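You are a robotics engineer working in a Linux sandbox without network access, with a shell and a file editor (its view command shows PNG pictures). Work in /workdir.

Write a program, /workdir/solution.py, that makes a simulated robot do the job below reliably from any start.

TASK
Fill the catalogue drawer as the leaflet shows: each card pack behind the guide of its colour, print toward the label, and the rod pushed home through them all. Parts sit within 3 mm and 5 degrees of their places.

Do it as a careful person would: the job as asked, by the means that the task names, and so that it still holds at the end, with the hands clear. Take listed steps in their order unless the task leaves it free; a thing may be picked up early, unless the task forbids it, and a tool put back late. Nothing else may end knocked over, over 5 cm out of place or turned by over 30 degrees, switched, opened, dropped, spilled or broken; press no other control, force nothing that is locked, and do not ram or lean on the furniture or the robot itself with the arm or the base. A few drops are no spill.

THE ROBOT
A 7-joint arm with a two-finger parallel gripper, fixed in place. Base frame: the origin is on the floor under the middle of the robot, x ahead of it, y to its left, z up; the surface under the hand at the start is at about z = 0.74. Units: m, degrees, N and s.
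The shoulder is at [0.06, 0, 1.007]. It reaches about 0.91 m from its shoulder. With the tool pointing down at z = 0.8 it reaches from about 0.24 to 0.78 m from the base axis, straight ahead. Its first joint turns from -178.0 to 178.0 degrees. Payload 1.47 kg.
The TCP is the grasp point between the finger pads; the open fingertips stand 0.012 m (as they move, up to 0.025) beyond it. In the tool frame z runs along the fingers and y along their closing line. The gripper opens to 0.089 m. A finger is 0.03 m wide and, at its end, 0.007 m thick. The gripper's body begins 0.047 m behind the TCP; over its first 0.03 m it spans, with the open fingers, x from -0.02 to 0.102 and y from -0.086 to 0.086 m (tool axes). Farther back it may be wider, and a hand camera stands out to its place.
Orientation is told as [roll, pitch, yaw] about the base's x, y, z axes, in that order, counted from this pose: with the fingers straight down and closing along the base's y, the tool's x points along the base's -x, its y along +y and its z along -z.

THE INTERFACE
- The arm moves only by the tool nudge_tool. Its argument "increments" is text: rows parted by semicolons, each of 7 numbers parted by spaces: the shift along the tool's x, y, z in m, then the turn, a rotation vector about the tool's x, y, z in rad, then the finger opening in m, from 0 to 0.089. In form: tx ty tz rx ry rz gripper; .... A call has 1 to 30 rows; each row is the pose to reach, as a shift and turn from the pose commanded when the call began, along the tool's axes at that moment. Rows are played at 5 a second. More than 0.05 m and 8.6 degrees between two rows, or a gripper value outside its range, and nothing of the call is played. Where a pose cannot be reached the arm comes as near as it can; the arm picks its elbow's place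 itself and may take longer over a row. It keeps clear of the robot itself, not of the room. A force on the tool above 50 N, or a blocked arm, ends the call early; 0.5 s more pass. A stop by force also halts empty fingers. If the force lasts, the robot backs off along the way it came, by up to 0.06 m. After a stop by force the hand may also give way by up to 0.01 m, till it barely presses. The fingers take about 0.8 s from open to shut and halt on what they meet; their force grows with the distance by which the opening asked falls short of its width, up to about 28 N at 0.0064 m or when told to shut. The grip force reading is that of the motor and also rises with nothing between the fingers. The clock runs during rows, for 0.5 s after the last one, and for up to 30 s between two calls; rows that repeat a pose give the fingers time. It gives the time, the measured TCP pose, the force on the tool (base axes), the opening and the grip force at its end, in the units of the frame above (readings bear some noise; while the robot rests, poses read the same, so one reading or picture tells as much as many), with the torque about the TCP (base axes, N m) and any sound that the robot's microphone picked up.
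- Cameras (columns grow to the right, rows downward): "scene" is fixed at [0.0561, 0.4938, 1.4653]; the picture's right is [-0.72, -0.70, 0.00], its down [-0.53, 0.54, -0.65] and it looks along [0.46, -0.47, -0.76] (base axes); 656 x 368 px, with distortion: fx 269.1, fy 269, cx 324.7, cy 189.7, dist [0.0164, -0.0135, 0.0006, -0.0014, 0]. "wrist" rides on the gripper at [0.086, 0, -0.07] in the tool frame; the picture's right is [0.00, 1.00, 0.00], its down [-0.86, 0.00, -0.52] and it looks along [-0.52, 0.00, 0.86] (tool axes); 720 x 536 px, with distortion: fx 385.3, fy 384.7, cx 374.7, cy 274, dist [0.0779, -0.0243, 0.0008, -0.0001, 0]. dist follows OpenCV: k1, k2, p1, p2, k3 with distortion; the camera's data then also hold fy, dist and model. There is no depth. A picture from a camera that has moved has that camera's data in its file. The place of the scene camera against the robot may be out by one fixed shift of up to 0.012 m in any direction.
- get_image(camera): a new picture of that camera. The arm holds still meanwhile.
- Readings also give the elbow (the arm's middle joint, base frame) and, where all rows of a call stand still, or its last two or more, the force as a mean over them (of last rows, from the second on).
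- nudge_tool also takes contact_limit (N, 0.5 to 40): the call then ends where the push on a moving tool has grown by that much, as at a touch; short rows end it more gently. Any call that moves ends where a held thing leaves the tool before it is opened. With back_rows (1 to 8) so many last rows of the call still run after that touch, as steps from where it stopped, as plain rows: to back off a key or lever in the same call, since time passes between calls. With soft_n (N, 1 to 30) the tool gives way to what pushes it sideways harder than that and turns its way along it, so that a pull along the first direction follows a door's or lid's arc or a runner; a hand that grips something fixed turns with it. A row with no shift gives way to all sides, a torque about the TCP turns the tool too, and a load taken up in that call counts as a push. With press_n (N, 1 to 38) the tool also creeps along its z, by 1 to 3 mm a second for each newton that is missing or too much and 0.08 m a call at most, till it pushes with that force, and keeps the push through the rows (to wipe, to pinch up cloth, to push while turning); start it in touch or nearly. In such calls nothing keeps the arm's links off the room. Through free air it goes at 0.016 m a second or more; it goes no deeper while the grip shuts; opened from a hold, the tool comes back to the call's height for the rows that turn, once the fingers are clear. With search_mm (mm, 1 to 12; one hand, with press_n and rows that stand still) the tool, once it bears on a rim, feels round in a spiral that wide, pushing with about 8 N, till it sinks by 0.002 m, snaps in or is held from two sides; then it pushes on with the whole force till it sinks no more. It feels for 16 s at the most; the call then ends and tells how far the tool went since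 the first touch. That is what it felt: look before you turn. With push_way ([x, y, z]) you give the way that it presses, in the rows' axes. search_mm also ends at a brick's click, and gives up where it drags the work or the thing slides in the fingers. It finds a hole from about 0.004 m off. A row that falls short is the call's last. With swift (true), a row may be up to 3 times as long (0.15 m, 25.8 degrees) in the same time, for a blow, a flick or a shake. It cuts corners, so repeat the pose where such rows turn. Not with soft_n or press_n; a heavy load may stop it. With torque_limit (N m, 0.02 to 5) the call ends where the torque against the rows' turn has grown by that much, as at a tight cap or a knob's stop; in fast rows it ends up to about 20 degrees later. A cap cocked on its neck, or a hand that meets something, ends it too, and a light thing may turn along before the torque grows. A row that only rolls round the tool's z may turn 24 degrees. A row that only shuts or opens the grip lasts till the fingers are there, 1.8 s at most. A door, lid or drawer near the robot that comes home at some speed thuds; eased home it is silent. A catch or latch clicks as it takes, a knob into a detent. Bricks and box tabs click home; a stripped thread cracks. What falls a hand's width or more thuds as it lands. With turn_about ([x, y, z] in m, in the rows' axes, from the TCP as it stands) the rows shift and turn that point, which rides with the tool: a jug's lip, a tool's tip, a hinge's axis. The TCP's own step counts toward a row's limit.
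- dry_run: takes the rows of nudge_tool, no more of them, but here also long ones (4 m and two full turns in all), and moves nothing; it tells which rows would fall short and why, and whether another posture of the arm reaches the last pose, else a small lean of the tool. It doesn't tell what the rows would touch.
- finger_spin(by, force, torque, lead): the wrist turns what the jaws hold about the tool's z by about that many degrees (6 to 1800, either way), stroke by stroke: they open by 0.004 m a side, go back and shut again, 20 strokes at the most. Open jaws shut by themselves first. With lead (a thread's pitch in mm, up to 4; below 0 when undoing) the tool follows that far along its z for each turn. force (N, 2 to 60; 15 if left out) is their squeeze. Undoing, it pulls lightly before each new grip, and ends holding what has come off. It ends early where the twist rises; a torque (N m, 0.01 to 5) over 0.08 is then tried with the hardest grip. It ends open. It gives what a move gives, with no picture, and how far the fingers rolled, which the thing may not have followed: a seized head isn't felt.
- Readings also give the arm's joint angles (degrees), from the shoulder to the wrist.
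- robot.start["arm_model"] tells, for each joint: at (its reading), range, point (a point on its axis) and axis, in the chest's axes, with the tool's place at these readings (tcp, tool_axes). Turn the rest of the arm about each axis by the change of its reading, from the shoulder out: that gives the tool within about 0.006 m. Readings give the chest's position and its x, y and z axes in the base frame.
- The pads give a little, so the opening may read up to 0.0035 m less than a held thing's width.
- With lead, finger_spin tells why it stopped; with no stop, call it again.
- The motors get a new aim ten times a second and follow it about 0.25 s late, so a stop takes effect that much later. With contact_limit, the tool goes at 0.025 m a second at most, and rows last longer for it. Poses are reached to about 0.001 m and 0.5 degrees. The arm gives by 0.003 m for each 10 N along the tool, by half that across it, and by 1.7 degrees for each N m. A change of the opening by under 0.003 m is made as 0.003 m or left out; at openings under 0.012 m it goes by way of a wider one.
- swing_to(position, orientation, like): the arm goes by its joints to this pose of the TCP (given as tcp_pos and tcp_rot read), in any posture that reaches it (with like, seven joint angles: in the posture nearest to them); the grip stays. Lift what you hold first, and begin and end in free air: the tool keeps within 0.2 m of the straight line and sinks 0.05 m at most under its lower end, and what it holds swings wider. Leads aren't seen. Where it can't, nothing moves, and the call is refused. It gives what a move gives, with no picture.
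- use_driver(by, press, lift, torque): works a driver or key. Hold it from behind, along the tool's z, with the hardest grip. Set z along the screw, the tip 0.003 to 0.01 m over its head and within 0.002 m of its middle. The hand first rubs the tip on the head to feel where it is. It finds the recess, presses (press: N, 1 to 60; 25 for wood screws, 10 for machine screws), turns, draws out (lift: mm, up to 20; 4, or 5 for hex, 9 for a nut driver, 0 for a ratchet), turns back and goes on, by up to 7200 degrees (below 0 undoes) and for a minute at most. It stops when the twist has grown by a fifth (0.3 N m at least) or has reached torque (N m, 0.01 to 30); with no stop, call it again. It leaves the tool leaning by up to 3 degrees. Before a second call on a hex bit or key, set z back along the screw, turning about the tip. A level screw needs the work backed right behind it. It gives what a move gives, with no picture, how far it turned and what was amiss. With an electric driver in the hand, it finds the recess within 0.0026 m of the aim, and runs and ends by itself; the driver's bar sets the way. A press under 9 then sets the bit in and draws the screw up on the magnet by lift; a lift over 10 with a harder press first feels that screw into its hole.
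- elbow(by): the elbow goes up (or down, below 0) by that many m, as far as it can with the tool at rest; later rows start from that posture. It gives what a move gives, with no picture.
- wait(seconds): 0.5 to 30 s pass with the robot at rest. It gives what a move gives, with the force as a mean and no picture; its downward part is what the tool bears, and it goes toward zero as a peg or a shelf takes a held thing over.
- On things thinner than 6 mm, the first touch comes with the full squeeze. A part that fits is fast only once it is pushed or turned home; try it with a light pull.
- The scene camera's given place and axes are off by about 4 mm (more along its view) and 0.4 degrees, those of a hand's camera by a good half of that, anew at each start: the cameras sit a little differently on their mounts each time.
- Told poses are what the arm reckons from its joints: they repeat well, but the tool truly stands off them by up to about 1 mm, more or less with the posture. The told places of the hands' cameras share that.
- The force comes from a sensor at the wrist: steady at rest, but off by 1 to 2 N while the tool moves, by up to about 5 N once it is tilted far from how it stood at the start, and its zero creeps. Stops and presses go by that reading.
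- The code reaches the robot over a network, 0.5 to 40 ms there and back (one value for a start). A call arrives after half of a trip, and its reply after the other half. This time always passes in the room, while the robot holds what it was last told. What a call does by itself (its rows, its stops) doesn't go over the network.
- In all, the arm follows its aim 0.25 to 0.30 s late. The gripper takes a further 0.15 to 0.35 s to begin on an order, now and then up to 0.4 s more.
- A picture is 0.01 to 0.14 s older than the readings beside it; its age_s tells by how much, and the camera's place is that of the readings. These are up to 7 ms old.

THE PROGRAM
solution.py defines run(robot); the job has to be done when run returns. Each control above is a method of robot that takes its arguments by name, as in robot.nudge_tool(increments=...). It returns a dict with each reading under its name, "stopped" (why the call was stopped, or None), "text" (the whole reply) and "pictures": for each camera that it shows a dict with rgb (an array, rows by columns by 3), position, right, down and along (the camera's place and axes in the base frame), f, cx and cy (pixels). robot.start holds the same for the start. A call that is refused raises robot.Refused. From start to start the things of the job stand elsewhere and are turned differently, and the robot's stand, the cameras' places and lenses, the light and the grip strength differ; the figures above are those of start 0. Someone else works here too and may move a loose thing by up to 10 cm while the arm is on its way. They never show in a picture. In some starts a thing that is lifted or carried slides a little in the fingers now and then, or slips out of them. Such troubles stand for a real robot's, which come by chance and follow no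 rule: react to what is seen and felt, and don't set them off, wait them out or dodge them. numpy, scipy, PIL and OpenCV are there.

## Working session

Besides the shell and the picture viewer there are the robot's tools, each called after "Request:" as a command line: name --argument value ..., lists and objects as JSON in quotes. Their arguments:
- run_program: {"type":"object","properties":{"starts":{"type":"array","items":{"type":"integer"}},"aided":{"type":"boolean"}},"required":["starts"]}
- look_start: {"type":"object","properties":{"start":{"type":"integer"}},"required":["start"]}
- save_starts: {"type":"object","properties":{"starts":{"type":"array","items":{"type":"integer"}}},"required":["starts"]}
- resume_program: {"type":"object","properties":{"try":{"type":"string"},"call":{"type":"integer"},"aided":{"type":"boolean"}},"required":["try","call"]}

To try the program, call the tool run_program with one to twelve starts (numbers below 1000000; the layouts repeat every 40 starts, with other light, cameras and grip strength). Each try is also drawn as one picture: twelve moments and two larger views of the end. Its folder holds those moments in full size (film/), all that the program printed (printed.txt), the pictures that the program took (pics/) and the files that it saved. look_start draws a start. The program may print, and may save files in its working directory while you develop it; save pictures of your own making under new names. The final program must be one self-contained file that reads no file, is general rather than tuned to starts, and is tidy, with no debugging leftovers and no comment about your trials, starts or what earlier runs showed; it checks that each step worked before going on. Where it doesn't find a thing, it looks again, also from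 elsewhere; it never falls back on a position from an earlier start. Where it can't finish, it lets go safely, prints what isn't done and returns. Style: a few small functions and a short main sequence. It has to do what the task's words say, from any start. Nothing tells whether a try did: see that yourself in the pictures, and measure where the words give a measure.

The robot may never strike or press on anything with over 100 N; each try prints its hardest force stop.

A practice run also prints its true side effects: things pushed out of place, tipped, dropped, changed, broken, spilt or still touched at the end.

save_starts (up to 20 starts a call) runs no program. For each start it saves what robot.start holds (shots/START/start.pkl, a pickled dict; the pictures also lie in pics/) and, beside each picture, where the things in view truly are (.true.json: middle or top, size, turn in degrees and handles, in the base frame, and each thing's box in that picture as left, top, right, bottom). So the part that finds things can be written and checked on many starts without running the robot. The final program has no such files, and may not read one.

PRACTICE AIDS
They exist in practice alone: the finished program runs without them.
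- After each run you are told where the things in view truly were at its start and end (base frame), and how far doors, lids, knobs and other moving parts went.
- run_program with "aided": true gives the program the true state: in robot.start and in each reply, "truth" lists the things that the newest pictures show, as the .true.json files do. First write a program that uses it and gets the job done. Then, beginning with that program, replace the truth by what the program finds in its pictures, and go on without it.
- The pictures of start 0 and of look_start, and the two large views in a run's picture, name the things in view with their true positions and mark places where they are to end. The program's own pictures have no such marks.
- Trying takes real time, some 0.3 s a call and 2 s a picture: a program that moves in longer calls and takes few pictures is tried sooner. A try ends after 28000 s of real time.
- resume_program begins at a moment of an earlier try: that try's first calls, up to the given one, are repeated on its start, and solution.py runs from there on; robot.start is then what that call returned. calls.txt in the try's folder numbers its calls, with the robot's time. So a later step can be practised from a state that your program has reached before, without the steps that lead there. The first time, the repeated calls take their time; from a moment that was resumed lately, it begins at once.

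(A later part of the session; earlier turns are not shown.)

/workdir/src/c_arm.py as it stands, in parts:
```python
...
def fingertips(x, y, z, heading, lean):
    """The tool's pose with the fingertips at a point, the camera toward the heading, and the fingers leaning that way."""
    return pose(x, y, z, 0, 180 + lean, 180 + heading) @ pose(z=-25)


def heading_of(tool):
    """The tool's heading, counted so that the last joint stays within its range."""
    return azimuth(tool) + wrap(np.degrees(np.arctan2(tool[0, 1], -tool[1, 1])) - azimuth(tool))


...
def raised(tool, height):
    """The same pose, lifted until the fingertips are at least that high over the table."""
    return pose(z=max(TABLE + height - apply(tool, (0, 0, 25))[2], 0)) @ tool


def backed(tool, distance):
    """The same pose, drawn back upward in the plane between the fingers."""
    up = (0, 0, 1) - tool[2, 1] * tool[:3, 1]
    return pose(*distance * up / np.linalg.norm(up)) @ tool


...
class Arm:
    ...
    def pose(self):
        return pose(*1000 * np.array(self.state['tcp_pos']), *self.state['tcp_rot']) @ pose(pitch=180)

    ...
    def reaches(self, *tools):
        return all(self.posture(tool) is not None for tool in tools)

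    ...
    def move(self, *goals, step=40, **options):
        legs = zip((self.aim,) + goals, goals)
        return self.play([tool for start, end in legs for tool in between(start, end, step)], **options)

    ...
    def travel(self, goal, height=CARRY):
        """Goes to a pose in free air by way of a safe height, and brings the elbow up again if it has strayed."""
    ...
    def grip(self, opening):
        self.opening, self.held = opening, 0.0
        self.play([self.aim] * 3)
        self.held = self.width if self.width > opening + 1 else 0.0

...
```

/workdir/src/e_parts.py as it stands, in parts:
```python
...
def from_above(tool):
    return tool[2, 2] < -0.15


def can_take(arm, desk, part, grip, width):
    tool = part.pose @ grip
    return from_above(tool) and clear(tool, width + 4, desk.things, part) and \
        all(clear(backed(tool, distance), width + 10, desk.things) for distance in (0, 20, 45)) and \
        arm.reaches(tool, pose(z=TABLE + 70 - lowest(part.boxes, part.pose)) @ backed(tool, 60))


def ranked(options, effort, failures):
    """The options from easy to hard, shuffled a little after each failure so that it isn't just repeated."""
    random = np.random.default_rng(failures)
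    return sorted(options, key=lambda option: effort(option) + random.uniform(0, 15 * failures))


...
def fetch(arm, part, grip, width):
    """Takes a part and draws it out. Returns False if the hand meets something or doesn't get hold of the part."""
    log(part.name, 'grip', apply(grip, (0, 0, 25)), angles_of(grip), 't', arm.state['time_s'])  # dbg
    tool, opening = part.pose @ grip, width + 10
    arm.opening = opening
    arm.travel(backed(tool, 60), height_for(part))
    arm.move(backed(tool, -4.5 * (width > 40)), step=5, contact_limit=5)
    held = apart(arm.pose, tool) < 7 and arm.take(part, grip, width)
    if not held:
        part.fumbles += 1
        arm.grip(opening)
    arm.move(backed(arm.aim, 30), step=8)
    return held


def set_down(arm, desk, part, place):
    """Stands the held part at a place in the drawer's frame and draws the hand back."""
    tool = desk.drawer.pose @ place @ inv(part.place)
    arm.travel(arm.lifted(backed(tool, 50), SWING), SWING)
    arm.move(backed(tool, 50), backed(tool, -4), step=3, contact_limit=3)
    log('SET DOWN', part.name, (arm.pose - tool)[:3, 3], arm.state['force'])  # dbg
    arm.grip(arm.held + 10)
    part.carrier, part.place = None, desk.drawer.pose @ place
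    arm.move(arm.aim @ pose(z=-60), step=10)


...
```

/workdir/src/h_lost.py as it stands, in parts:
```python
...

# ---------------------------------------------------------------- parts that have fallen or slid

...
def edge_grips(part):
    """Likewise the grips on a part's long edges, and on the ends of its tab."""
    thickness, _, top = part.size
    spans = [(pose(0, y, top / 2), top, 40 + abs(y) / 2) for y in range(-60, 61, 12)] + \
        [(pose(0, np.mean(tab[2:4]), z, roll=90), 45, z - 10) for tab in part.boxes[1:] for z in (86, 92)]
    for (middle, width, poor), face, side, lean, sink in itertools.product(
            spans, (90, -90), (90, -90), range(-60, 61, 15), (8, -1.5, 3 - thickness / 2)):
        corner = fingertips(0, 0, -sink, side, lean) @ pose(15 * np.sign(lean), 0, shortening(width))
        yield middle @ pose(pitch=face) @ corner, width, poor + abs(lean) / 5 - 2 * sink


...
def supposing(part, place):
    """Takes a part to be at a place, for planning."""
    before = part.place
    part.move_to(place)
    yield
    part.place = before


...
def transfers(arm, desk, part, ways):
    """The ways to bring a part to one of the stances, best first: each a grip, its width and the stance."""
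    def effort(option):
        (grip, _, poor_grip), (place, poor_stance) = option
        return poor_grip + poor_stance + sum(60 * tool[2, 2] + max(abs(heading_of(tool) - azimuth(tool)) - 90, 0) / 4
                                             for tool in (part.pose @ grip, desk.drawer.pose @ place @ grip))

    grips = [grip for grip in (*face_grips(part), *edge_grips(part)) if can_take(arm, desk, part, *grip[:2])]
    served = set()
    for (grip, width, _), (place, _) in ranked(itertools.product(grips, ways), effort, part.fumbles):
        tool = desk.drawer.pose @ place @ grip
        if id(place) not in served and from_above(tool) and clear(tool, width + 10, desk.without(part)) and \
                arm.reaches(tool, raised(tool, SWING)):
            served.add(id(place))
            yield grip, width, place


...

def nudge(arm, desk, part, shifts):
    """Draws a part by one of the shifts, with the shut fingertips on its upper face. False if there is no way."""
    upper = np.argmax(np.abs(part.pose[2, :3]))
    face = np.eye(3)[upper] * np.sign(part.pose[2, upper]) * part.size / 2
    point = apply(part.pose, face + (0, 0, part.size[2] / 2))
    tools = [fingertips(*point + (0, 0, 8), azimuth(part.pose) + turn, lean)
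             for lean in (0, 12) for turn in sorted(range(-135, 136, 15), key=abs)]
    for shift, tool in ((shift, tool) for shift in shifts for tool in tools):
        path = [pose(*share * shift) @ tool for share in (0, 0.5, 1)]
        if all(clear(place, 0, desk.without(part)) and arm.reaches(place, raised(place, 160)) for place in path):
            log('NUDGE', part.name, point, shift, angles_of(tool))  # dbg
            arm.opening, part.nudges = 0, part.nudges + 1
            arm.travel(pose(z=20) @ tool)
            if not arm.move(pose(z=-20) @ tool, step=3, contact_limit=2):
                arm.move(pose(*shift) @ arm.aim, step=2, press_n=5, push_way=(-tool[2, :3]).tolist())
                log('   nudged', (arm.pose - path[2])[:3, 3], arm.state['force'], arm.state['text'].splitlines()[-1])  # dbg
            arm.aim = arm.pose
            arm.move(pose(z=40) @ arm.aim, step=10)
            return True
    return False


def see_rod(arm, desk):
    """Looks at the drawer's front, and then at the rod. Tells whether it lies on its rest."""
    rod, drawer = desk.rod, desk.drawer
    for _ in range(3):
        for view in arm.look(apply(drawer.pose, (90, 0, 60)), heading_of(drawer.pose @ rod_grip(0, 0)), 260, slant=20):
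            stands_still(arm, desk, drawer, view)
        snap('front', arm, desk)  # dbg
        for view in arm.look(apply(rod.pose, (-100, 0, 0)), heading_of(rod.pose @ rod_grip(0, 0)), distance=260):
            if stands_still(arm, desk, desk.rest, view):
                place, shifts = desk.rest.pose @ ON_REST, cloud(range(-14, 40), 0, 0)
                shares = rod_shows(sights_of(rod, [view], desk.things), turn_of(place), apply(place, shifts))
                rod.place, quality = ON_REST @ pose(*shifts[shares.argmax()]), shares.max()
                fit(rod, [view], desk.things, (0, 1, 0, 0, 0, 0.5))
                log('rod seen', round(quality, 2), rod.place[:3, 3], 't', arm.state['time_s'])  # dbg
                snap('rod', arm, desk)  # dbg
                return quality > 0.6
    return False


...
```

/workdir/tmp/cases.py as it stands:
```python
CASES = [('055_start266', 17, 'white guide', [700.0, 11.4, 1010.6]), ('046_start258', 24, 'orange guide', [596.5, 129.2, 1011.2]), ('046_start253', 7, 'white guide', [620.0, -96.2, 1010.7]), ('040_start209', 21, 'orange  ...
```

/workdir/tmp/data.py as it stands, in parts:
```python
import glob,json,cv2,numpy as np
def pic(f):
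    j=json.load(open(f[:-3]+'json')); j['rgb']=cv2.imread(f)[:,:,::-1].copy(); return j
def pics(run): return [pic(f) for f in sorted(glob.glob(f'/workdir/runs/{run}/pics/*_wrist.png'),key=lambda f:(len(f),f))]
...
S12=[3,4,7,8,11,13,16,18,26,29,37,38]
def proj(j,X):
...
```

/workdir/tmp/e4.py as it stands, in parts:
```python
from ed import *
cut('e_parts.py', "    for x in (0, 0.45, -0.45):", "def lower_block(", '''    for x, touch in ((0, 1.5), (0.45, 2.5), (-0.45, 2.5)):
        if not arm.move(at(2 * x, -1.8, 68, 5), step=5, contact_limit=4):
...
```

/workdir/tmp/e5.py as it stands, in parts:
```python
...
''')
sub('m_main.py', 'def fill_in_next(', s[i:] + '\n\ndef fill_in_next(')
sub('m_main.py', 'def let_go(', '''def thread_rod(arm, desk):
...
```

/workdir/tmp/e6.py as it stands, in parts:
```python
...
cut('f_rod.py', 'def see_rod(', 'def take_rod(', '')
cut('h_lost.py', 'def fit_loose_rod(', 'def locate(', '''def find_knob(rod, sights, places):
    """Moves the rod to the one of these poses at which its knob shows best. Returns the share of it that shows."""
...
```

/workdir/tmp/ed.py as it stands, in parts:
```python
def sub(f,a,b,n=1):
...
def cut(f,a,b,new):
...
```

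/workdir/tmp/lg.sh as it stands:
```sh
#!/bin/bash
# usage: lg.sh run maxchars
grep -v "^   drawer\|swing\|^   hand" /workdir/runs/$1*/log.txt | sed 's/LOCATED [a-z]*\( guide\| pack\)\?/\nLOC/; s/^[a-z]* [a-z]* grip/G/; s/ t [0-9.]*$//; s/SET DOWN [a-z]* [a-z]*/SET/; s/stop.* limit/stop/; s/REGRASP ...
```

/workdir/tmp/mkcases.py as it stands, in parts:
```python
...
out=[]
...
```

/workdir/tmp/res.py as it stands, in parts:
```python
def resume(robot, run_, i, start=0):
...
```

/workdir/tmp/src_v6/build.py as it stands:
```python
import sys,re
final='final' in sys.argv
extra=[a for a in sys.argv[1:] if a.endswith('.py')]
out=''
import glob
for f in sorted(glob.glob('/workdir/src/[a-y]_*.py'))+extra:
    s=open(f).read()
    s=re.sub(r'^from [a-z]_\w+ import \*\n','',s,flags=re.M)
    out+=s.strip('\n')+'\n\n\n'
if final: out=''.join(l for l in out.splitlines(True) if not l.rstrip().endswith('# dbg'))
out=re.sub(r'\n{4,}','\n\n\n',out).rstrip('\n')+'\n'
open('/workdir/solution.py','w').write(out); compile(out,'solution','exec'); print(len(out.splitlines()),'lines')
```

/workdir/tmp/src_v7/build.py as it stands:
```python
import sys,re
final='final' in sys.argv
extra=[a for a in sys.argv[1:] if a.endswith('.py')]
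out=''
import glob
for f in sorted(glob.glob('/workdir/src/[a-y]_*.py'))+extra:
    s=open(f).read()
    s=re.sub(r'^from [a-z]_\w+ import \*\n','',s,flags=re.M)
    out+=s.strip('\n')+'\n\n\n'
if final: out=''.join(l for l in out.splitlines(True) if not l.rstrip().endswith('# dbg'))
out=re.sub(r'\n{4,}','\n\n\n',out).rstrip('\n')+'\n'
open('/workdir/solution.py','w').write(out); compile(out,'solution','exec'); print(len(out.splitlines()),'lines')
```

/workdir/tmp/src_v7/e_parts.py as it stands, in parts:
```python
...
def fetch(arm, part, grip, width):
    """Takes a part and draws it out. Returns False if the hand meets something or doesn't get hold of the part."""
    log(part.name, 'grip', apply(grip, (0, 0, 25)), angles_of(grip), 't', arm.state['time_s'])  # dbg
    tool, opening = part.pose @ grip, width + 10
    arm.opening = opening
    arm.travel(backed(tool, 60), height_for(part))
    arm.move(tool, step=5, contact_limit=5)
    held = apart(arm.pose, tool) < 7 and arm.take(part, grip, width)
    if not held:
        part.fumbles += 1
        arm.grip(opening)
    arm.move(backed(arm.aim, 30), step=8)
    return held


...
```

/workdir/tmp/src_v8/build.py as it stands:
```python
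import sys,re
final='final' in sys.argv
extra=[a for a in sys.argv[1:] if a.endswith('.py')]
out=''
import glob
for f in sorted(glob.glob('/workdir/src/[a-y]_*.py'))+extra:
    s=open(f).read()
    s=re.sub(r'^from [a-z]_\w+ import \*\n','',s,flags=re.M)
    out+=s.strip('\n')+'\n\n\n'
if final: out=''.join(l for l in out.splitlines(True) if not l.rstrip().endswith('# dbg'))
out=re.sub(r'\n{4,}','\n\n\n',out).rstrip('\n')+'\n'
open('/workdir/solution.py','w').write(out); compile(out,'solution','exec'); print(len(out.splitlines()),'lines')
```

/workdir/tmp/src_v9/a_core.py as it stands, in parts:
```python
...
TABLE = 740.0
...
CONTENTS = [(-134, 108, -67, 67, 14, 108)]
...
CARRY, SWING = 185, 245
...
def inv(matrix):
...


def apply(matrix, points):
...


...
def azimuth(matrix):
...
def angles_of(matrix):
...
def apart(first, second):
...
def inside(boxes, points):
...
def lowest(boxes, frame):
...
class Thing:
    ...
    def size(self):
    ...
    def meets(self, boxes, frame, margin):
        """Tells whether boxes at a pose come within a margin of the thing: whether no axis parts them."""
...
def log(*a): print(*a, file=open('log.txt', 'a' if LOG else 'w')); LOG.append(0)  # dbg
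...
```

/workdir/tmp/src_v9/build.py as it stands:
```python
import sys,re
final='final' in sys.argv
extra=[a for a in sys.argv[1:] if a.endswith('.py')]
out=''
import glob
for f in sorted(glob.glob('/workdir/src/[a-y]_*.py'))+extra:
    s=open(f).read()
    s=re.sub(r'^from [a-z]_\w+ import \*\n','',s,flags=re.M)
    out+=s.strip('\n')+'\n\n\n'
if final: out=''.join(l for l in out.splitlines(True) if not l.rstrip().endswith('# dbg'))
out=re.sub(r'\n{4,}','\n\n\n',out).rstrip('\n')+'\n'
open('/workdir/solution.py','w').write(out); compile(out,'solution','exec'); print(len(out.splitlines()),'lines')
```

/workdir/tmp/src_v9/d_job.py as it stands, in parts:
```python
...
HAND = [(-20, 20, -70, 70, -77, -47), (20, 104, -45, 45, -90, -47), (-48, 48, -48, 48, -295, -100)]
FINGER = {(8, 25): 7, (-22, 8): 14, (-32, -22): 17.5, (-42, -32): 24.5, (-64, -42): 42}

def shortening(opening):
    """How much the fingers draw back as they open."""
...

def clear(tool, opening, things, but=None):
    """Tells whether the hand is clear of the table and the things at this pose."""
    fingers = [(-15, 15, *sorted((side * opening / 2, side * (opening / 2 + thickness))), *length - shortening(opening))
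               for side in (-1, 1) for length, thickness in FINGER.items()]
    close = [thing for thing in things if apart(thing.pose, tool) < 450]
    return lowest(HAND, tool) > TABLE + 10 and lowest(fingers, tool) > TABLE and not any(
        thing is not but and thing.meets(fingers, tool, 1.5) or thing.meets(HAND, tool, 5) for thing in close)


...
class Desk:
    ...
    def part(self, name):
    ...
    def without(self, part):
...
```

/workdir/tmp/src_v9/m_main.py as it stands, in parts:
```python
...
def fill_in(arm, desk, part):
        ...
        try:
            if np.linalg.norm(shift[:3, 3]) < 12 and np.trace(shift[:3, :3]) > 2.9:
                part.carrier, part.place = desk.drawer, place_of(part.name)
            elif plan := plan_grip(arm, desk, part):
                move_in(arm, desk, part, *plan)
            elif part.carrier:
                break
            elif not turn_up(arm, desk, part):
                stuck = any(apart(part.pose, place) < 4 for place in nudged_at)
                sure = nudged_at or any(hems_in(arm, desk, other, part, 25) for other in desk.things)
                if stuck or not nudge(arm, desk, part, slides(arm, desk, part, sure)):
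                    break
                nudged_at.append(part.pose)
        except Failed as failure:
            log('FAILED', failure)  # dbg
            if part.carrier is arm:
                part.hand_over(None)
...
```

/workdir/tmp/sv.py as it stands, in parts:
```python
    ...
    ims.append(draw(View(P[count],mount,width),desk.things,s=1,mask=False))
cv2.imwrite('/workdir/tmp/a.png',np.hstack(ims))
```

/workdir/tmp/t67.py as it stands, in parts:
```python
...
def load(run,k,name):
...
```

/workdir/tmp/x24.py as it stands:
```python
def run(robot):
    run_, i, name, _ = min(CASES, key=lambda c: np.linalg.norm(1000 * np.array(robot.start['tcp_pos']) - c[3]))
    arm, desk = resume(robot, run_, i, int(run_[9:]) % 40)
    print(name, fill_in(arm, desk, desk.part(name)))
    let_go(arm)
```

```bash
cd /workdir; sed -n 47,84p runs/055_start266/log.txt | grep -v swing | cut -c1-125; echo; cat runs/059_start209/log.txt | head -16 | cut -c1-120
```

```text
LOCATED white guide 0.82 0.64 [659.7 -96.3 800.7] [-160.5  -61.8   24.4]
   drawer 0.85 [-0.2  0.3] -0.0
NUDGE white guide [683.3 -71.9 784.9] [-14.1 -42.7   0. ] [180.    0.   -8.3]
  stop row 10: the force on th [ -0.3   0.1 -16.8] [0.4, -0.2, 0.5]
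  stop  [ 0.4 -0.3 13.3] [-0.3, -0.1, 0.5]
   nudged [ -0.2   0.2 -16.5] [-0.3, -0.1, 0.5] chest axes: [[1.0, 0.0, 0.0], [0.0, 1.0, 0.0], [0.0, 0.0, 1.0]]
LOCATED white guide 0.92 0.61 [662.  -93.8 801.7] [-167.7  -58.8   29.9]
   drawer 0.83 [0.1 0.2] 0.0
WAIT white guide
   pack stand 0.75 [-0.1 -0. ] 0.1
   part 1.0
white pack grip [ 0.  0. 61.] [180.   0.  90.] t 404.2
   gripped 24.0 27.7 [-0.1, 0.1, -0.4]
   drawer 0.77 [-0.1  0.1] 0.0
   hand 0.58 [-0.6  0.3  0.8] [ 0.3  0.  -0.1]
   down [  0.2   0.2 122.6] [-0.  -0.3 -0.1] [-0.2, -0.5, -1.9]
CAUGHT white pack 122.6
  stop row 21: the force on th [-0.2 -0.1 -3.9] [-0.4, -0.3, -0.1]
SET DOWN white pack [ 0.2  0.1 -0.1] [-0.4, -0.3, -0.1]
LOCATED white pack 0.93 0.4 [ 706.2 -208.9  834.6] [ -0.2  -0.1 -84.3]
white pack grip [ 0.  0. 61.] [180.   0.  90.] t 437.6
   gripped 24.0 27.3 [-0.2, 0.0, 0.3]
   drawer 0.79 [0.1 0. ] 0.1
   hand 0.79 [-0.5 -0.  -0.1] [0.4 0.  0.2]
  stop row 4: the force on the [ -2.1  -0.1 -34.2] [-0.3, -0.1, -1.4]
   beside 2
   down [-0.1  1.2 19. ] [-0.2 -0.1 -0.2] [-1.2, 0.0, -1.4]
   drawer 0.79 [-0.2  0.2] -0.0
   placed 0.94 [-2.6 -0.8  0.2] [ 0.3 -0.1  0.1]
LOCATED white guide 0.92 0.61 [ 666.1 -100.7  799.6] [-166.9  -60.7   29.3]
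   drawer 0.89 [-0.1  0.2] 0.0
NUDGE white guide [690.2 -77.5 782.7] [-14.8 -42.5   0. ] [180.    0.   -8.6]
  stop row 10: the force on th [ -1.2   0.5 -18.6] [-0.2, -0.2, 0.3]
  stop row 8: the force on the [-10.6 -32.9   2.9] [-0.5, -0.1, -0.4]
   nudged [11.8 32.4 -4.3] [-0.5, -0.1, -0.4] stopped in row 8: the force on the tool passed its limit at 50 N (the readings 
LOCATED white guide 0.98 0.55 [659.1 -96.7 755.4] [-171.8  -89.5   22.1]
   drawer 0.86 [ 0.1 -0.1] -0.0

  swing True [28.1, 21.5, -40.4, 87.2, 14.4, 76.5, 71.8] [-4.3 19.   0.  85.4 -0.  75.7 81.3]
LOCATED orange guide 0.9 0.48 [627.4  82.3 785.6] [ 95.5  65.6 -13. ]
   drawer 0.89 [ 0.1 -0.1] 0.0
REGRASP 45 [154.7 -15.9  78.4] [27. 12.  0.]
orange guide grip [-1.  -0.  71.3] [-180.   75. -180.] t 484.6
  stop row 13: the force on th [ 0.7 -0.5 -2.4] [0.1, -1.0, 0.8]
   gripped 44.1 18.3 [-1.0, -0.8, 4.1]
  stop row 21: the force on th [ 2.7 -1.2 -4.9] [0.2, -1.2, 0.1]
SET DOWN orange guide [-1.   0.6  1.3] [0.2, -1.2, 0.1]
  swing True [23.2, 12.6, -22.5, 95.0, 4.9, 73.6, -84.1] [  3.2  12.9   0.   93.6  -0.   73.5 -81. ]
LOCATED orange guide 0.82 0.17 [611.3 -27.2 785.6] [  26.9   12.5 -101.7]
AGAIN near drawer [-30.6  -0.7]
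orange guide grip [ 0. 44. 48.] [180.   0.  90.] t 556.9
   gripped 2.1 24.0 [-0.3, -2.1, 0.3]
   drawer 0.79 [-0.1 -0.1] 0.1
   hand True [ 0.1  0.  -0. ] [-0.  0.  0.]
```

```bash
cd /workdir; ls runs/059_start209/film | head -30 | tr '\n' ' '; cat > tmp/fv.py <<'E'
# usage: fv.py run x0 y0 x1 y1 -> crops of the film frames
import sys,glob,cv2,numpy as np
F=sorted(glob.glob(f'/workdir/runs/{sys.argv[1]}*/film/*')); x0,y0,x1,y1=map(float,sys.argv[2:6]); ims=[]
for f in F[:12]:
    im=cv2.imread(f); h,w=im.shape[:2]; im=im[int(y0*h):int(y1*h),int(x0*w):int(x1*w)]; im=cv2.resize(im,(320,int(320*im.shape[0]/im.shape[1]))); cv2.putText(im,f.split('/')[-1],(3,14),0,0.45,(0,255,255),1); ims.append(im)
while len(ims)%4: ims.append(ims[0]*0)
cv2.imwrite('/workdir/tmp/a.png',np.vstack([np.hstack(ims[i:i+4]) for i in range(0,len(ims),4)]))
E
python tmp/fv.py 059 0.1 0.1 0.9 0.9
```

```text
00_0s.png 01_22s.png 02_59s.png 03_94s.png 04_117s.png 05_147s.png 06_196s.png 07_251s.png 08_323s.png 09_403s.png 10_513s.png 11_606s.png 
```

View /workdir/tmp/a.png

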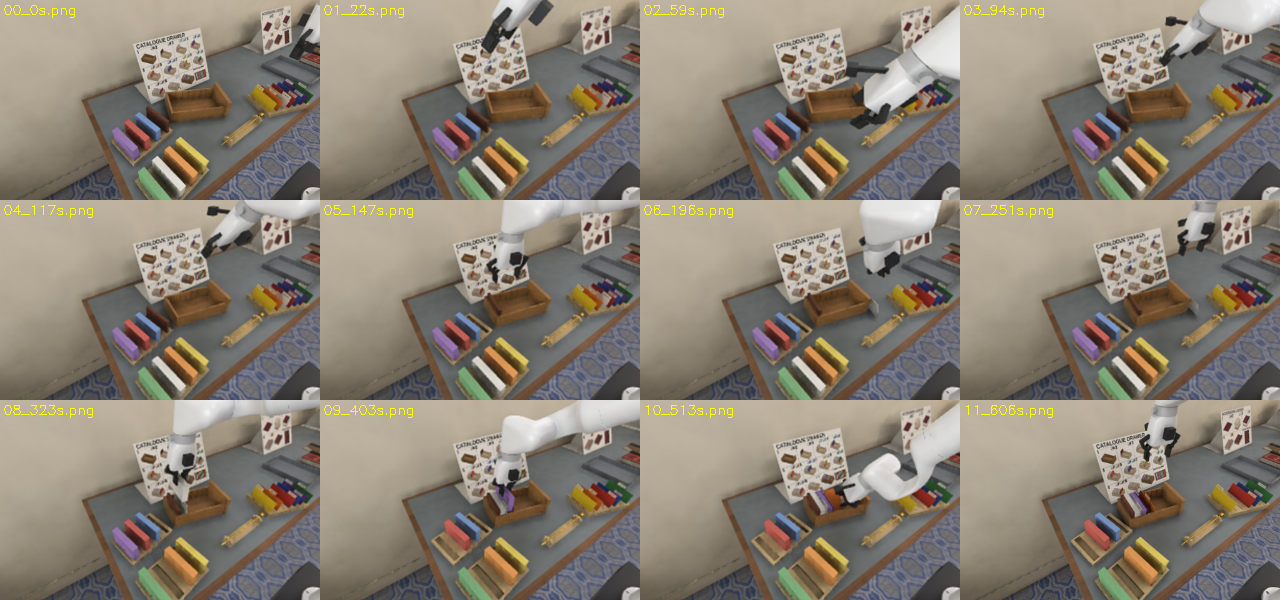

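```bash
cd /workdir/tmp; python - <<'E'
import pickle
T=pickle.load(open('/workdir/runs/055_start266/truth_end.pkl','rb'))
print([(t['name'],t['centre']) for t in T if t['name'] in('catalogue drawer','follower block')],[t['centre'] for t in T if t['name']=='card pack'][-1])
E
cat > t75.py <<'E'
from dbg import *
P=pics('056_start266'); print(len(P))
ims=[cv2.resize(P[c]['rgb'][...,::-1].copy(),(300,223)) for c in (2,5,10,12,15,17,20,22)]
cv2.imwrite('a.png',np.vstack([np.hstack(ims[:4]),np.hstack(ims[4:])]))
E
python t75.py
```

```text
[('catalogue drawer', [0.694, -0.093, 0.787]), ('follower block', [0.682, 0.034, 0.793])] [0.683, 0.015, 0.791]
48
```

View /workdir/tmp/a.png

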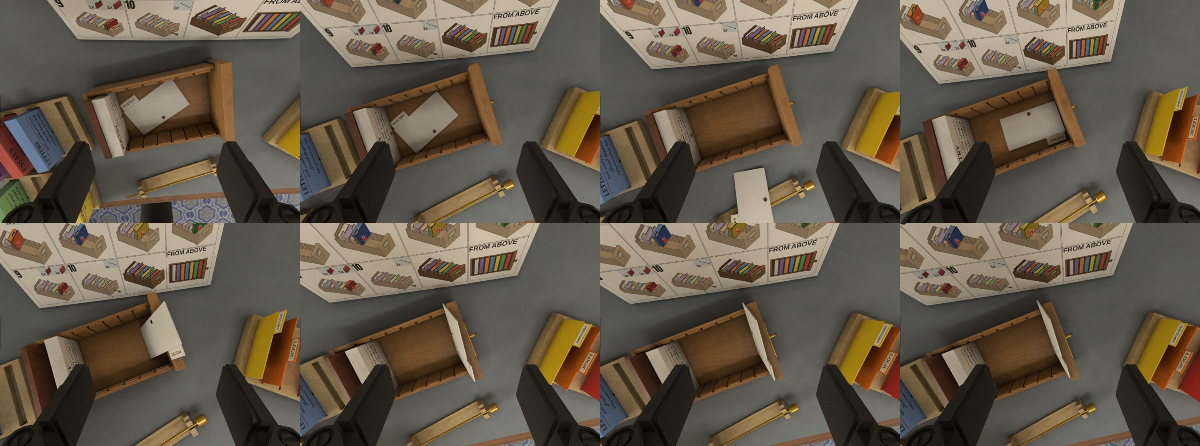

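```bash
cd /workdir/src; PYTHONPATH=/workdir/tmp python - <<'E'
from ed import *
cut('d_job.py','def clear(tool','# ------------------','''def fingers(opening):
    return [(-15, 15, *sorted((side * opening / 2, side * (opening / 2 + thickness))), *length - shortening(opening))
            for side in (-1, 1) for length, thickness in FINGER.items()]


def clear(tool, opening, things, but=None):
    """Tells whether the hand is clear of the table and the things at this pose."""
    boxes, close = fingers(opening), [thing for thing in things if apart(thing.pose, tool) < 250 + thing.size.max()]
    return lowest(HAND, tool) > TABLE + 10 and lowest(boxes, tool) > TABLE and not any(
        thing is not but and thing.meets(boxes, tool, 1.5) or thing.meets(HAND, tool, 5) for thing in close)


''')
sub('d_job.py',"< 250 + thing.size.max()]","< 450]")
cut('e_parts.py','def can_take(','def ranked','''def can_take(arm, desk, part, grip, width):
    """Tells whether the hand gets to a grip and away from it. At a part's edges, the fingers may bear on its bed."""
    tool = part.pose @ grip
    if not from_above(tool) or part.meets(fingers(width + 10), tool, 1.5):
        return False
    spare = 4.5 * (width > 40)
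    return clear(backed(tool, spare), width + 4, desk.things, part) and \\
        all(clear(backed(tool, distance), width + 10, desk.things) for distance in (spare, 20, 45)) and \\
        arm.reaches(tool, pose(z=TABLE + 70 - lowest(part.boxes, part.pose)) @ backed(tool, 60))


''')
sub('e_parts.py',"arm.move(backed(tool, -4.5 * (width > 40)), step=5","arm.move(tool, step=5")
sub('e_parts.py',"arm.move(arm.aim @ pose(z=-60), step=10)","arm.move(backed(arm.aim, 50), step=10)")
sub('h_lost.py',"(8, -1.5, 3 - thickness / 2)","(12, 3, 7.5 - thickness / 2)")
sub('h_lost.py',"top, 40 + abs(y) / 2)","top, 50 + abs(y) / 2)")
sub('h_lost.py',"45, z - 10) for tab in part.boxes[1:] for z in (86, 92)]","45, z) for tab in part.boxes[1:] for z in (87, 92)]")
sub('h_lost.py',"""        tool = desk.drawer.pose @ place @ grip
        if id(place) not in served and from_above(tool) and clear(tool, width + 10, desk.without(part)) and \\
                arm.reaches(tool, raised(tool, SWING)):
""","""        with supposing(part, desk.drawer.pose @ place):
            works = id(place) not in served and can_take(arm, desk, part, grip, width) and \\
                arm.reaches(raised(part.pose @ grip, SWING))
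        if works:
""")
cut('h_lost.py','def nudge(','def see_rod','''def strokes(part, shift):
    """Where the shut fingertips can begin to shift a part: on its face if it is a flat card, or else behind it."""
    points = [part.middle + (0, 0, 8)] if lies_flat(part) else \\
        [part.middle + (0, 0, z) - back * shift / np.linalg.norm(shift) for z in (-4, 8) for back in range(25, 100, 12)]
    return [fingertips(*point, azimuth(part.pose) + turn, lean)
            for lean in (0, 12) for point in points for turn in sorted(range(-135, 136, 15), key=abs)]


def lies_flat(part):
    return part.kind == 'guide' and abs(part.pose[2, 0]) > 0.97


def nudge(arm, desk, part, shifts):
    """Draws or pushes a part by one of the shifts. Returns False if there is no way."""
    for shift, tool in ((shift, tool) for shift in shifts for tool in strokes(part, shift)):
        path = [pose(*share * shift) @ tool for share in np.linspace(0, 1, 5)]
        if (lies_flat(part) or all(clear(pose(z=z) @ tool, 4, [part]) for z in (0, 30))) and \\
                all(clear(place, 0, desk.without(part)) for place in path) and \\
                arm.reaches(*(raised(place, z) for place in path[::4] for z in (160, 0))):
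            log('NUDGE', part.name, apply(tool, (0, 0, 25)) - part.middle, shift, angles_of(tool))  # dbg
            arm.opening, part.nudges = 0, part.nudges + 1
            arm.travel(raised(pose(z=20) @ tool, 100))
            if not lies_flat(part):
                arm.move(tool, path[-1], step=3, contact_limit=3)
            elif not arm.move(pose(z=-20) @ tool, step=3, contact_limit=2):
                arm.move(pose(*shift) @ arm.aim, step=2, press_n=5, push_way=(-tool[2, :3]).tolist(), contact_limit=12)
            log('   nudged', (arm.pose - path[-1])[:3, 3], arm.state['force'])  # dbg
            arm.aim = arm.pose
            arm.move(pose(*-2 * shift[:2] / np.linalg.norm(shift), 4) @ arm.aim, raised(arm.aim, 140), step=8)
            return True
    return False


''')
E
cd ../tmp; python mkcases.py 46_258:3 40_233:0 55_266:0 55_270:0 42_205:9 40_235:7 42_230:9 45_243:4 40_225:0 40_228:1 40_225:17 39_236:2; cd ../src;  python build.py ../tmp/res.py ../tmp/cases.py ../tmp/x24.py
```

```text
046_start258 317 orange guide
040_start233 95 white guide
055_start266 146 white guide
055_start270 162 purple pack
042_start205 462 yellow guide
040_start235 461 yellow guide
042_start230 587 red guide
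045_start243 251 purple guide
040_start225 109 white guide
040_start228 163 purple guide
040_start225 665 green guide
039_start236 144 follower
1752 lines
```

Request:
resume_program --try "046_start258" --call 317

```text
start 258: the program ran to its end; ended at 831 s after 38 calls; force stops 0; side effects: none; picture: runs/060_start258/film.png
truly, at the start (base frame, m): catalogue drawer middle [0.624, -0.064, 0.787], turned 79.0 degrees; guide card middle [0.564, -0.443, 0.793], turned -81.0 degrees; card pack middle [0.686, 0.267, 0.783], turned -98.0 degrees; guide card middle [0.58, -0.55, 0.793], turned -81.0 degrees; card pack middle [0.425, 0.323, 0.783], turned -91.0 degrees; guide card middle [0.548, -0.336, 0.793], turned -81.0 degrees; card pack middle [0.422, 0.155, 0.783], turned -91.0 degrees; guide card middle [0.569, -0.479, 0.793], turned -81.0 degrees; card pack middle [0.678, 0.211, 0.783], turned -98.0 degrees; guide card middle [0.553, -0.372, 0.793], turned -81.0 degrees; card pack middle [0.423, 0.211, 0.783], turned -91.0 degrees; guide card middle [0.574, -0.514, 0.793], turned -81.0 degrees; card pack middle [0.694, 0.322, 0.783], turned -98.0 degrees; guide card middle [0.558, -0.408, 0.793], turned -81.0 degrees; card pack middle [0.424, 0.267, 0.783], turned -91.0 degrees; follower block middle [0.67, 0.156, 0.785], turned -98.0 degrees
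truly, at the end (base frame, m): catalogue drawer middle [0.616, -0.061, 0.787], turned 102.0 degrees; guide card middle [0.531, -0.418, 0.793], turned -103.0 degrees; card pack middle [0.686, 0.266, 0.783], turned -98.0 degrees; guide card middle [0.505, -0.524, 0.793], turned -103.0 degrees; card pack middle [0.425, 0.323, 0.783], turned -91.0 degrees; guide card middle [0.553, -0.313, 0.793], turned -104.0 degrees; card pack middle [0.422, 0.155, 0.783], turned -91.0 degrees; guide card middle [0.522, -0.454, 0.793], turned -103.0 degrees; card pack middle [0.678, 0.211, 0.783], turned -98.0 degrees; guide card middle [0.601, -0.029, 0.755], turned 103.0 degrees; card pack middle [0.423, 0.211, 0.783], turned -91.0 degrees; guide card middle [0.628, -0.118, 0.801], turned 102.0 degrees; card pack middle [0.632, -0.13, 0.791], turned 102.0 degrees; guide card middle [0.635, -0.149, 0.801], turned 102.0 degrees; card pack middle [0.639, -0.164, 0.791], turned 103.0 degrees; follower block middle [0.644, -0.184, 0.793], turned 103.0 degrees
resumed located [0.2 0.  0. ]
orange guide False
```

```bash
cd /workdir/tmp; ./lg.sh 060 900; cat > x25.py <<'E'
def run(robot):
    run_, i, name, _ = CASES[0]
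    arm, desk = resume(robot, run_, i, int(run_[9:]) % 40)
    for opening, z in ((85, 17), (85, 25), (89, 17), (80, 17), (0, 17)):
        at = lambda y, z=z: desk.drawer.pose @ fingertips(-10, y, z, 0, 0) @ pose(z=shortening(opening))
        arm.opening = opening; arm.travel(at(0, 110)); ok = arm.move(at(0), step=4, contact_limit=2); ys = []
        for side in (1, -1):
            if opening == 0: arm.move(at(side * 30), step=4, contact_limit=1.5)
            arm.move(at(side * (20 if opening else 55)), step=1, contact_limit=1.5); ys.append((inv(desk.drawer.pose) @ arm.pose)[1, 3]); arm.move(at(0), step=3)
        print(opening, z, ok, np.round(ys, 1), 'thickness', round(63.5 - (ys[0] - ys[1]) / 2 - arm.width / 2, 1))
        arm.move(at(0, 110), step=10)
E
cd ../src; python build.py ../tmp/res.py ../tmp/cases.py ../tmp/x25.py
```

```text
|LOC 0.99 0.47 [646 -39 755] [-167 90 0]|NUDGE orange guide [0 0 8] [30 33 0] [180 -12 -78]| stop [0.3 0.2 -6.9] [0.3, 0.6, 0.3]| nudged [-0.2 -1.7 -4.5] [-1.4, -1.9, 5.5]
LOC 1.0 0.48 [647 -38 755] [-167 90 0]|WAIT orange guide|
1758 lines
```

Request:
resume_program --try "046_start258" --call 317

```text
start 258: the program ran to its end; ended at 773 s after 42 calls; force stops 0; side effects: none; picture: runs/061_start258/film.png
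truly, at the start (base frame, m): catalogue drawer middle [0.624, -0.064, 0.787], turned 79.0 degrees; guide card middle [0.564, -0.443, 0.793], turned -81.0 degrees; card pack middle [0.686, 0.267, 0.783], turned -98.0 degrees; guide card middle [0.58, -0.55, 0.793], turned -81.0 degrees; card pack middle [0.425, 0.323, 0.783], turned -91.0 degrees; guide card middle [0.548, -0.336, 0.793], turned -81.0 degrees; card pack middle [0.422, 0.155, 0.783], turned -91.0 degrees; guide card middle [0.569, -0.479, 0.793], turned -81.0 degrees; card pack middle [0.678, 0.211, 0.783], turned -98.0 degrees; guide card middle [0.553, -0.372, 0.793], turned -81.0 degrees; card pack middle [0.423, 0.211, 0.783], turned -91.0 degrees; guide card middle [0.574, -0.514, 0.793], turned -81.0 degrees; card pack middle [0.694, 0.322, 0.783], turned -98.0 degrees; guide card middle [0.558, -0.408, 0.793], turned -81.0 degrees; card pack middle [0.424, 0.267, 0.783], turned -91.0 degrees; follower block middle [0.67, 0.156, 0.785], turned -98.0 degrees
truly, at the end (base frame, m): catalogue drawer middle [0.616, -0.061, 0.787], turned 102.0 degrees; guide card middle [0.531, -0.418, 0.793], turned -103.0 degrees; card pack middle [0.686, 0.266, 0.783], turned -98.0 degrees; guide card middle [0.505, -0.524, 0.793], turned -103.0 degrees; card pack middle [0.425, 0.323, 0.783], turned -91.0 degrees; guide card middle [0.553, -0.313, 0.793], turned -104.0 degrees; card pack middle [0.422, 0.155, 0.783], turned -91.0 degrees; guide card middle [0.522, -0.454, 0.793], turned -103.0 degrees; card pack middle [0.678, 0.211, 0.783], turned -98.0 degrees; guide card middle [0.6, -0.029, 0.755], turned 103.0 degrees; card pack middle [0.423, 0.211, 0.783], turned -91.0 degrees; guide card middle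 [0.628, -0.118, 0.801], turned 102.0 degrees; card pack middle [0.632, -0.13, 0.791], turned 102.0 degrees; guide card middle [0.635, -0.149, 0.801], turned 102.0 degrees; card pack middle [0.639, -0.164, 0.791], turned 103.0 degrees; follower block middle [0.644, -0.184, 0.793], turned 103.0 degrees
resumed located [0.2 0.  0. ]
85 17 False [1.4 0.1] thickness 20.5
85 25 True [ 7.8 -6.6] thickness 13.9
89 17 False [ 2.  -0.3] thickness 18.0
80 17 True [ 3.7 -2. ] thickness 20.7
0 17 True [ 44.1 -43.4] thickness 19.8
```

```bash
cd /workdir; for r in 044_start247 046_start253 046_start258; do echo == $r; grep -B9 -m1 -E "LOCATED.* 75[45]\.[0-9 ]\]" runs/$r/log.txt | grep -E "down|CAUGHT|SET|DROP|LOC" | cut -c1-110; done; echo; cat runs/05[5-9]*/log.txt runs/04[46]*/log.txt | grep -B5 "CAUGHT.*guide" | grep -E "hand|corner|CAUGHT" | awk '/hand/{h=$2; c="-"} /corner/{c=$3"/"$4} /CAUGHT/{printf "%s %s %s; ", h,c,$4}'
```

```text
== 044_start247
SET DOWN white guide [0.3 0.4 6. ] [-0.1, 0.2, 0.6]
LOCATED white guide 0.99 0.62 [749.4 -16.5 755. ] [ 78.4 -89.8 -85.1]
== 046_start253
SET DOWN white guide [-0.5 -0.8 30.1] [-0.4, 0.5, 1.0]
LOCATED white guide 0.78 0.55 [ 625.5 -133.1  793.3] [ 43.2  51.5 -78.8]
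SET DOWN white guide [0.2 0.8 1.6] [-1.3, 2.3, 0.2]
LOCATED white guide 1.0 0.57 [ 619.3 -114.9  754.9] [  36.6   89.3 -136.8]
== 046_start258
   down [-0.  -1.7 74.8] [-5.1  0.   0.1] [-0.5, 1.0, 0.5]
CAUGHT orange guide 74.8
SET DOWN orange guide [-0.   0.4 33.5] [-1.2, 0.0, -0.8]
LOCATED orange guide 0.99 0.42 [647.2 -39.2 755.3] [  87.7   89.8 -105.1]

 0.45/-0.4 50.2;  -0.45/0.7 41.4; True - 58.3; True - 65.7; True -0.45/-0.4 44.8; True - 75.7; True - 67.5; True -0.45/2.8 39.1; True 0.45/2.7 39.9; True 0.45/1.6 50.8; True - 49.6; True - 61.4; True - 79.8; True - 81.8; True - 81.0; True - 80.5; True - 82.9; True - 81.8; True - 82.2; True - 81.9; True - 60.2; True 0.45/2.4 40.1; True - 75.0; True 0.45/1.7 26.4; True -0.45/1.8 40.6; True - 70.9; True - 58.4; True 0.45/2.1 50.9; True 0.45/1.8 49.1; True - 62.7; False - 75.9; True - 74.7; True 0.45/2.5 51.6; True 0.45/-1.8 40.8; True - 69.8; True - 73.3; True - 57.5; True 0/-0.5 49.4; True - 75.3; True - 74.8; True 0.45/1.9 39.1; True - 59.9; True -0.45/-0.7 44.9; 
```

```bash
cd /workdir; python - <<'E'
import glob,re,numpy as np
num=lambda l:[float(x) for x in re.findall(r'-?\d+\.?\d*',l)]
out=[]
for d in sorted(glob.glob('runs/04[46]*')+glob.glob('runs/055*')):
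    for l in open(d+'/log.txt'):
        if ' grip [' in l: g=num(l)
        if l.startswith('   hand 0') or l.startswith('   hand 1'):
            v=num(l)
            if np.hypot(v[2],v[3])>1.8 or abs(v[4])>1.5:
                a=np.radians(v[4]); py,pz=g[1],g[2]+8
                out.append('%.0f,%.0f,%.0f°'%(v[2]+py*np.cos(a)-pz*np.sin(a)-py, v[3]+py*np.sin(a)+pz*np.cos(a)-pz, v[4]))
print(' | '.join(out))
E
cat tmp/x10.py; grep -n "def slide" -A22 tmp/src_v1/e_parts.py | head -40; for r in 044_start247 046_start253; do grep -B14 -m1 -E "LOCATED.* 75[45]\.[0-9 ]\]" runs/$r/log.txt | grep -E "REGR| grip" | cut -c1-110; done
```

```text
0,-2,-0° | 0,-1,-3° | 0,-3,-0° | -8,-1,-6° | 0,0,3° | 0,-4,0° | -0,-1,-3° | -0,0,3° | 0,0,-2° | 1,1,3° | -0,-4,-1° | 6,-0,1° | 0,-1,-4° | 1,1,3° | 0,0,-2° | -4,5,6° | 0,0,-2° | 0,1,3° | 6,0,-0° | 0,-4,0° | 0,-4,-0° | 1,2,-4° | 0,-2,-0° | -2,1,3° | -2,-0,-15° | -0,-3,0° | -1,-3,0° | 0,-1,2° | -4,-1,-15° | -4,-1,-15°
real_run = run
def run(robot):
    rng = np.random.default_rng(int(robot.start['tcp_pos'][0] * 1e4))
    real = globals()['fetch']
    done = set()
    def forced(arm, part, grip, width):
        if part.name in done or 'pack' in part.name:
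            return real(arm, part, grip, width)
        done.add(part.name)
        tip = apply(grip, (0, 0, 25)); depth = 75 - tip[2]; k = rng.random()
        y, z, roll = k * rng.uniform(-14, 14), k * rng.uniform(0, depth - 4), k * rng.uniform(-18, 18)
        wrong = pose(*tip) @ pose(0, y, z, roll) @ pose(*-tip) @ grip
        log('FORCED', part.name, round(y, 1), round(z, 1), round(roll, 1))
        if not arm.reaches(part.pose @ wrong, raised(part.pose @ wrong, CARRY)):
            wrong = pose(0, 0, z) @ grip
        held = real(arm, part, wrong, width)
        if held:
            arm.move(raised(arm.aim, 150), step=20)
            part.place = part.place @ wrong @ inv(grip)
        return held
    globals()['fetch'] = forced
    real_run(robot)
18:def slide(arm, desk, stand, shift):
19-    """Slides a stand over the table, with the fingertips pressed on its top."""
20-    touches = (stand.pose @ fingertips(x, y, stand.boxes[0][5] + 15 * np.sin(np.radians(lean)), heading, lean)
21-               for lean in (0, 30, 45) for y in (0, -54, 54) for x in (0, 18, -18, 55, -55, 90, -90)
22-               for heading in (90, -90))
23-    tool = next((tool for tool in touches if clear(pose(z=3) @ tool, 0, desk.things) and
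24-                 arm.reaches(raised(tool, CARRY), tool, pose(*shift) @ tool)), None)
25-    if tool is None:
26-        raise Failed(f'the {stand.name} is out of reach')
27-    log('slide', stand.name, shift, apply(inv(stand.pose) @ tool, (0, 0, 25)))  # dbg
28-    arm.opening = 0
29-    arm.travel(raised(tool, 120))
30-    if arm.move(pose(z=6) @ tool, step=5, contact_limit=4):
31-        arm.move(pose(z=-5) @ tool, step=1, contact_limit=2)
32-        arm.move(pose(z=-4) @ arm.aim, step=1)
33-        log('   press', arm.state['force'])  # dbg
34-        arm.move(pose(*shift) @ arm.aim, step=4)
35-        log('   slid', arm.state['force'])  # dbg
36-    arm.move(raised(arm.aim, 120), step=10)
37-    find_again(arm, desk, stand)
38-
39-
40-def plan_grip(arm, desk, part):
REGRASP 75 [178.  -17.9  -8.4] [-90. -12. 180.]
white guide grip [ 2.2  5.4 37.5] [-90.   0.  45.] t 361.0
   gripped 76.0 20.4 [-0.2, 0.1, 0.3]
REGRASP 75 [153.    1.3 -39.7] [90.  23.5  0. ]
white guide grip [ 9.2 44.1 37.5] [90.  0. 60.] t 197.1
   gripped 76.0 20.5 [-0.5, -0.1, 0.1]
```

```bash
cd /workdir/tmp; cat stress.py cfg.py x7.py
```

```text
class Slippery:
    """Practice only: opens the fingers in the middle of a carry."""
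    def __init__(self, robot, seed):
        self.robot, self.rng, self.left, self.width = robot, np.random.default_rng(seed), None, 0.089
    def __getattr__(self, name):
        return getattr(self.robot, name)
    def nudge_tool(self, increments, **options):
        rows = [r.split() for r in increments.split(';')]
        moving = any(abs(float(v)) > 1e-4 for v in rows[-1][:3])
        if self.left is not None and float(rows[0][6]) == 0 and self.width > 0.001 and moving:
            if self.left < len(rows) or options:
                k = 0 if options else self.left
                self.left = None
                rows = (rows + [rows[-1]] * 3)[:k + 4]
                rows = [r[:6] + ['%.4f' % (self.width + 0.01) if i >= k else '0'] for i, r in enumerate(rows)]
                self.robot.nudge_tool(increments=';'.join(' '.join(r) for r in rows))
                state = self.robot.nudge_tool(increments='0 0 0 0 0 0 0;0 0 0 0 0 0 0')
                state['stopped'] = 'forced release'; self.width = state['width']
                return state
            self.left -= len(rows)
        state = self.robot.nudge_tool(increments=increments, **options)
        self.width = state['width']
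        return state
SEED, ROWS = 5, (2, 18)
CHANCE = lambda n: 0.35 if 'guide' in n else 0.08
real_run = run
def run(robot):
    robot = Slippery(robot, int(robot.start['tcp_pos'][0] * 1e4) + SEED)
    rng = robot.rng
    real = globals()['fetch']
    def forced(arm, part, grip, width):
        held = real(arm, part, grip, width)
        if held and part.name in todo:
            todo.remove(part.name); robot.left = int(rng.integers(*ROWS)); log('FORCED', part.name, robot.left)
        return held
    globals()['fetch'] = forced
    names = ['follower'] + [f'{colour} {kind}' for colour in TABS for kind in ('guide', 'pack')]
    todo = [n for n in names if rng.random() < CHANCE(n)]
    real_run(robot)
```

```bash
cd /workdir/src; PYTHONPATH=/workdir/tmp python - <<'E'
from ed import *
cut('h_lost.py','def strokes(','def see_rod','''def strokes(part, shift, on_face):
    """Where the shut fingers can begin to shift a part: over its face, or behind it."""
    behind = (part.middle + (0, 0, z) - back * shift / np.linalg.norm(shift)
              for z in (-4, 5, 14) for back in range(24, 100, 8))
    tools = (fingertips(*point, azimuth(part.pose) + turn, lean) @ pose(yaw=spin) for (lean, spin), point, turn in
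             itertools.product(((0, 0), (12, 0), (12, 90), (-12, 90)), [part.middle + (0, 0, 8)] if on_face else behind,
                               sorted(range(-180, 180, 15), key=abs)))
    return (tool for tool in tools if abs(heading_of(tool) - azimuth(tool)) < 140 and
            (on_face or not any(part.meets(fingers(2), pose(z=z) @ tool, 1.5) for z in (-7, 30))))


def nudge(arm, desk, part, shifts):
    """Pushes a part by one of the shifts; False if there is no way. A flat card is drawn by its face instead, unless
    it lies on the drawer's floor, which holds it faster than the fingertips do."""
    flat = part.kind == 'guide' and abs(part.pose[2, 0]) > 0.97
    on_face = flat and not inside(CONTENTS, apply(inv(desk.drawer.pose), part.middle + (0, 0, 5)))
    how = {'press_n': 5, 'contact_limit': 12} if on_face else {'contact_limit': 3}
    for shift, tool in ((shift, tool) for shift in shifts for tool in strokes(part, shift, on_face)):
        path = [pose(*share * shift) @ tool for share in np.linspace(0, 1, 5)]
        if all(clear(place, 0, desk.without(part)) for place in path) and \\
                arm.reaches(*(raised(place, z) for place in path[::4] for z in (160, 0))):
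            log('NUDGE', part.name, apply(tool, (0, 0, 25)) - part.middle, shift, angles_of(tool))  # dbg
            arm.opening, part.nudges = 0, part.nudges + 1
            arm.travel(raised(pose(z=20) @ tool, 100))
            arm.move(pose(z=-20 * flat) @ tool, step=3, contact_limit=2)
            arm.move(pose(*shift) @ arm.aim, step=2, **how)
            log('   nudged', (arm.pose - path[-1])[:3, 3], arm.state['force'])  # dbg
            arm.aim = arm.pose
            arm.move(pose(*-2 * shift[:2] / np.linalg.norm(shift), 4) @ arm.aim, raised(arm.aim, 140), step=8)
            return True
    return False


''')
sub('m_main.py',"stuck = any(apart(part.pose, place) < 4 for place in nudged_at)","stuck = sum(apart(part.pose, place) < 4 for place in nudged_at) > 1")
sub('d_job.py',"FINGER = {(8, 25): 7, (-22, 8): 14, (-32, -22): 17.5,","FINGER = {(8, 25): 7, (-17, 8): 14, (-32, -17): 19.5,")
sub('e_parts.py','def can_take(','''def opening_for(width):
    return width + (6 if width > 40 else 10)


def can_take(''')
sub('e_parts.py',"""    tool = part.pose @ grip
    if not from_above(tool) or part.meets(fingers(width + 10), tool, 1.5):
        return False
    spare = 4.5 * (width > 40)
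    return clear(backed(tool, spare), width + 4, desk.things, part) and \\
        all(clear(backed(tool, distance), width + 10, desk.things) for distance in (spare, 20, 45)) and \\
""","""    tool, opening, spare = part.pose @ grip, opening_for(width), 4.5 * (width > 40)
    return from_above(tool) and not any(part.meets(fingers(opening), backed(tool, z), 1) for z in (0, 20, 45)) and \\
        all(clear(backed(tool, z), opening, desk.things, part) for z in (spare, 20, 45)) and \\
""")
sub('e_parts.py',"tool, opening = part.pose @ grip, width + 10","tool, opening = part.pose @ grip, opening_for(width)")
sub('e_parts.py',"arm.grip(arm.held + 10)","arm.grip(opening_for(arm.held))")
E
python build.py ../tmp/res.py ../tmp/cases.py ../tmp/x24.py
```

```text
1753 lines
```

Request:
resume_program --try "046_start258" --call 317

```text
start 258: the program ran to its end; ended at 834 s after 39 calls; force stops 0; side effects: none; picture: runs/062_start258/film.png
truly, at the start (base frame, m): catalogue drawer middle [0.624, -0.064, 0.787], turned 79.0 degrees; guide card middle [0.564, -0.443, 0.793], turned -81.0 degrees; card pack middle [0.686, 0.267, 0.783], turned -98.0 degrees; guide card middle [0.58, -0.55, 0.793], turned -81.0 degrees; card pack middle [0.425, 0.323, 0.783], turned -91.0 degrees; guide card middle [0.548, -0.336, 0.793], turned -81.0 degrees; card pack middle [0.422, 0.155, 0.783], turned -91.0 degrees; guide card middle [0.569, -0.479, 0.793], turned -81.0 degrees; card pack middle [0.678, 0.211, 0.783], turned -98.0 degrees; guide card middle [0.553, -0.372, 0.793], turned -81.0 degrees; card pack middle [0.423, 0.211, 0.783], turned -91.0 degrees; guide card middle [0.574, -0.514, 0.793], turned -81.0 degrees; card pack middle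 [0.694, 0.322, 0.783], turned -98.0 degrees; guide card middle [0.558, -0.408, 0.793], turned -81.0 degrees; card pack middle [0.424, 0.267, 0.783], turned -91.0 degrees; follower block middle [0.67, 0.156, 0.785], turned -98.0 degrees
truly, at the end (base frame, m): catalogue drawer middle [0.616, -0.061, 0.787], turned 102.0 degrees; guide card middle [0.531, -0.418, 0.793], turned -103.0 degrees; card pack middle [0.686, 0.266, 0.783], turned -98.0 degrees; guide card middle [0.505, -0.524, 0.793], turned -103.0 degrees; card pack middle [0.425, 0.323, 0.783], turned -91.0 degrees; guide card middle [0.553, -0.313, 0.793], turned -104.0 degrees; card pack middle [0.422, 0.155, 0.783], turned -91.0 degrees; guide card middle [0.522, -0.454, 0.793], turned -103.0 degrees; card pack middle [0.678, 0.211, 0.783], turned -98.0 degrees; guide card middle [0.6, -0.029, 0.755], turned 103.0 degrees; card pack middle [0.423, 0.211, 0.783], turned -91.0 degrees; guide card middle [0.628, -0.118, 0.801], turned 102.0 degrees; card pack middle [0.632, -0.13, 0.791], turned 102.0 degrees; guide card middle [0.635, -0.149, 0.801], turned 102.0 degrees; card pack middle [0.639, -0.164, 0.791], turned 103.0 degrees; follower block middle [0.644, -0.184, 0.793], turned 103.0 degrees
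resumed located [0.2 0.  0. ]
orange guide False
```

```bash
cd /workdir/tmp; ./lg.sh 062 1800
```

```text
|LOC 1.0 0.47 [646 -39 755] [-167 90 0]|NUDGE orange guide [-16 -17 14] [30 33 0] [180 0 41]| stop [0.1 -0.4 -3.7] [-0.1, 1.1, 0.8]| stop [2.6 3.2 -0.1] [0.4, 1.2, 0.4]| nudged [-2.7 -2.8 -13] [0.4, 1.2, 0.4]
LOC 0.99 0.47 [647 -39 755] [-167 90 0]|WAIT orange guide|
```

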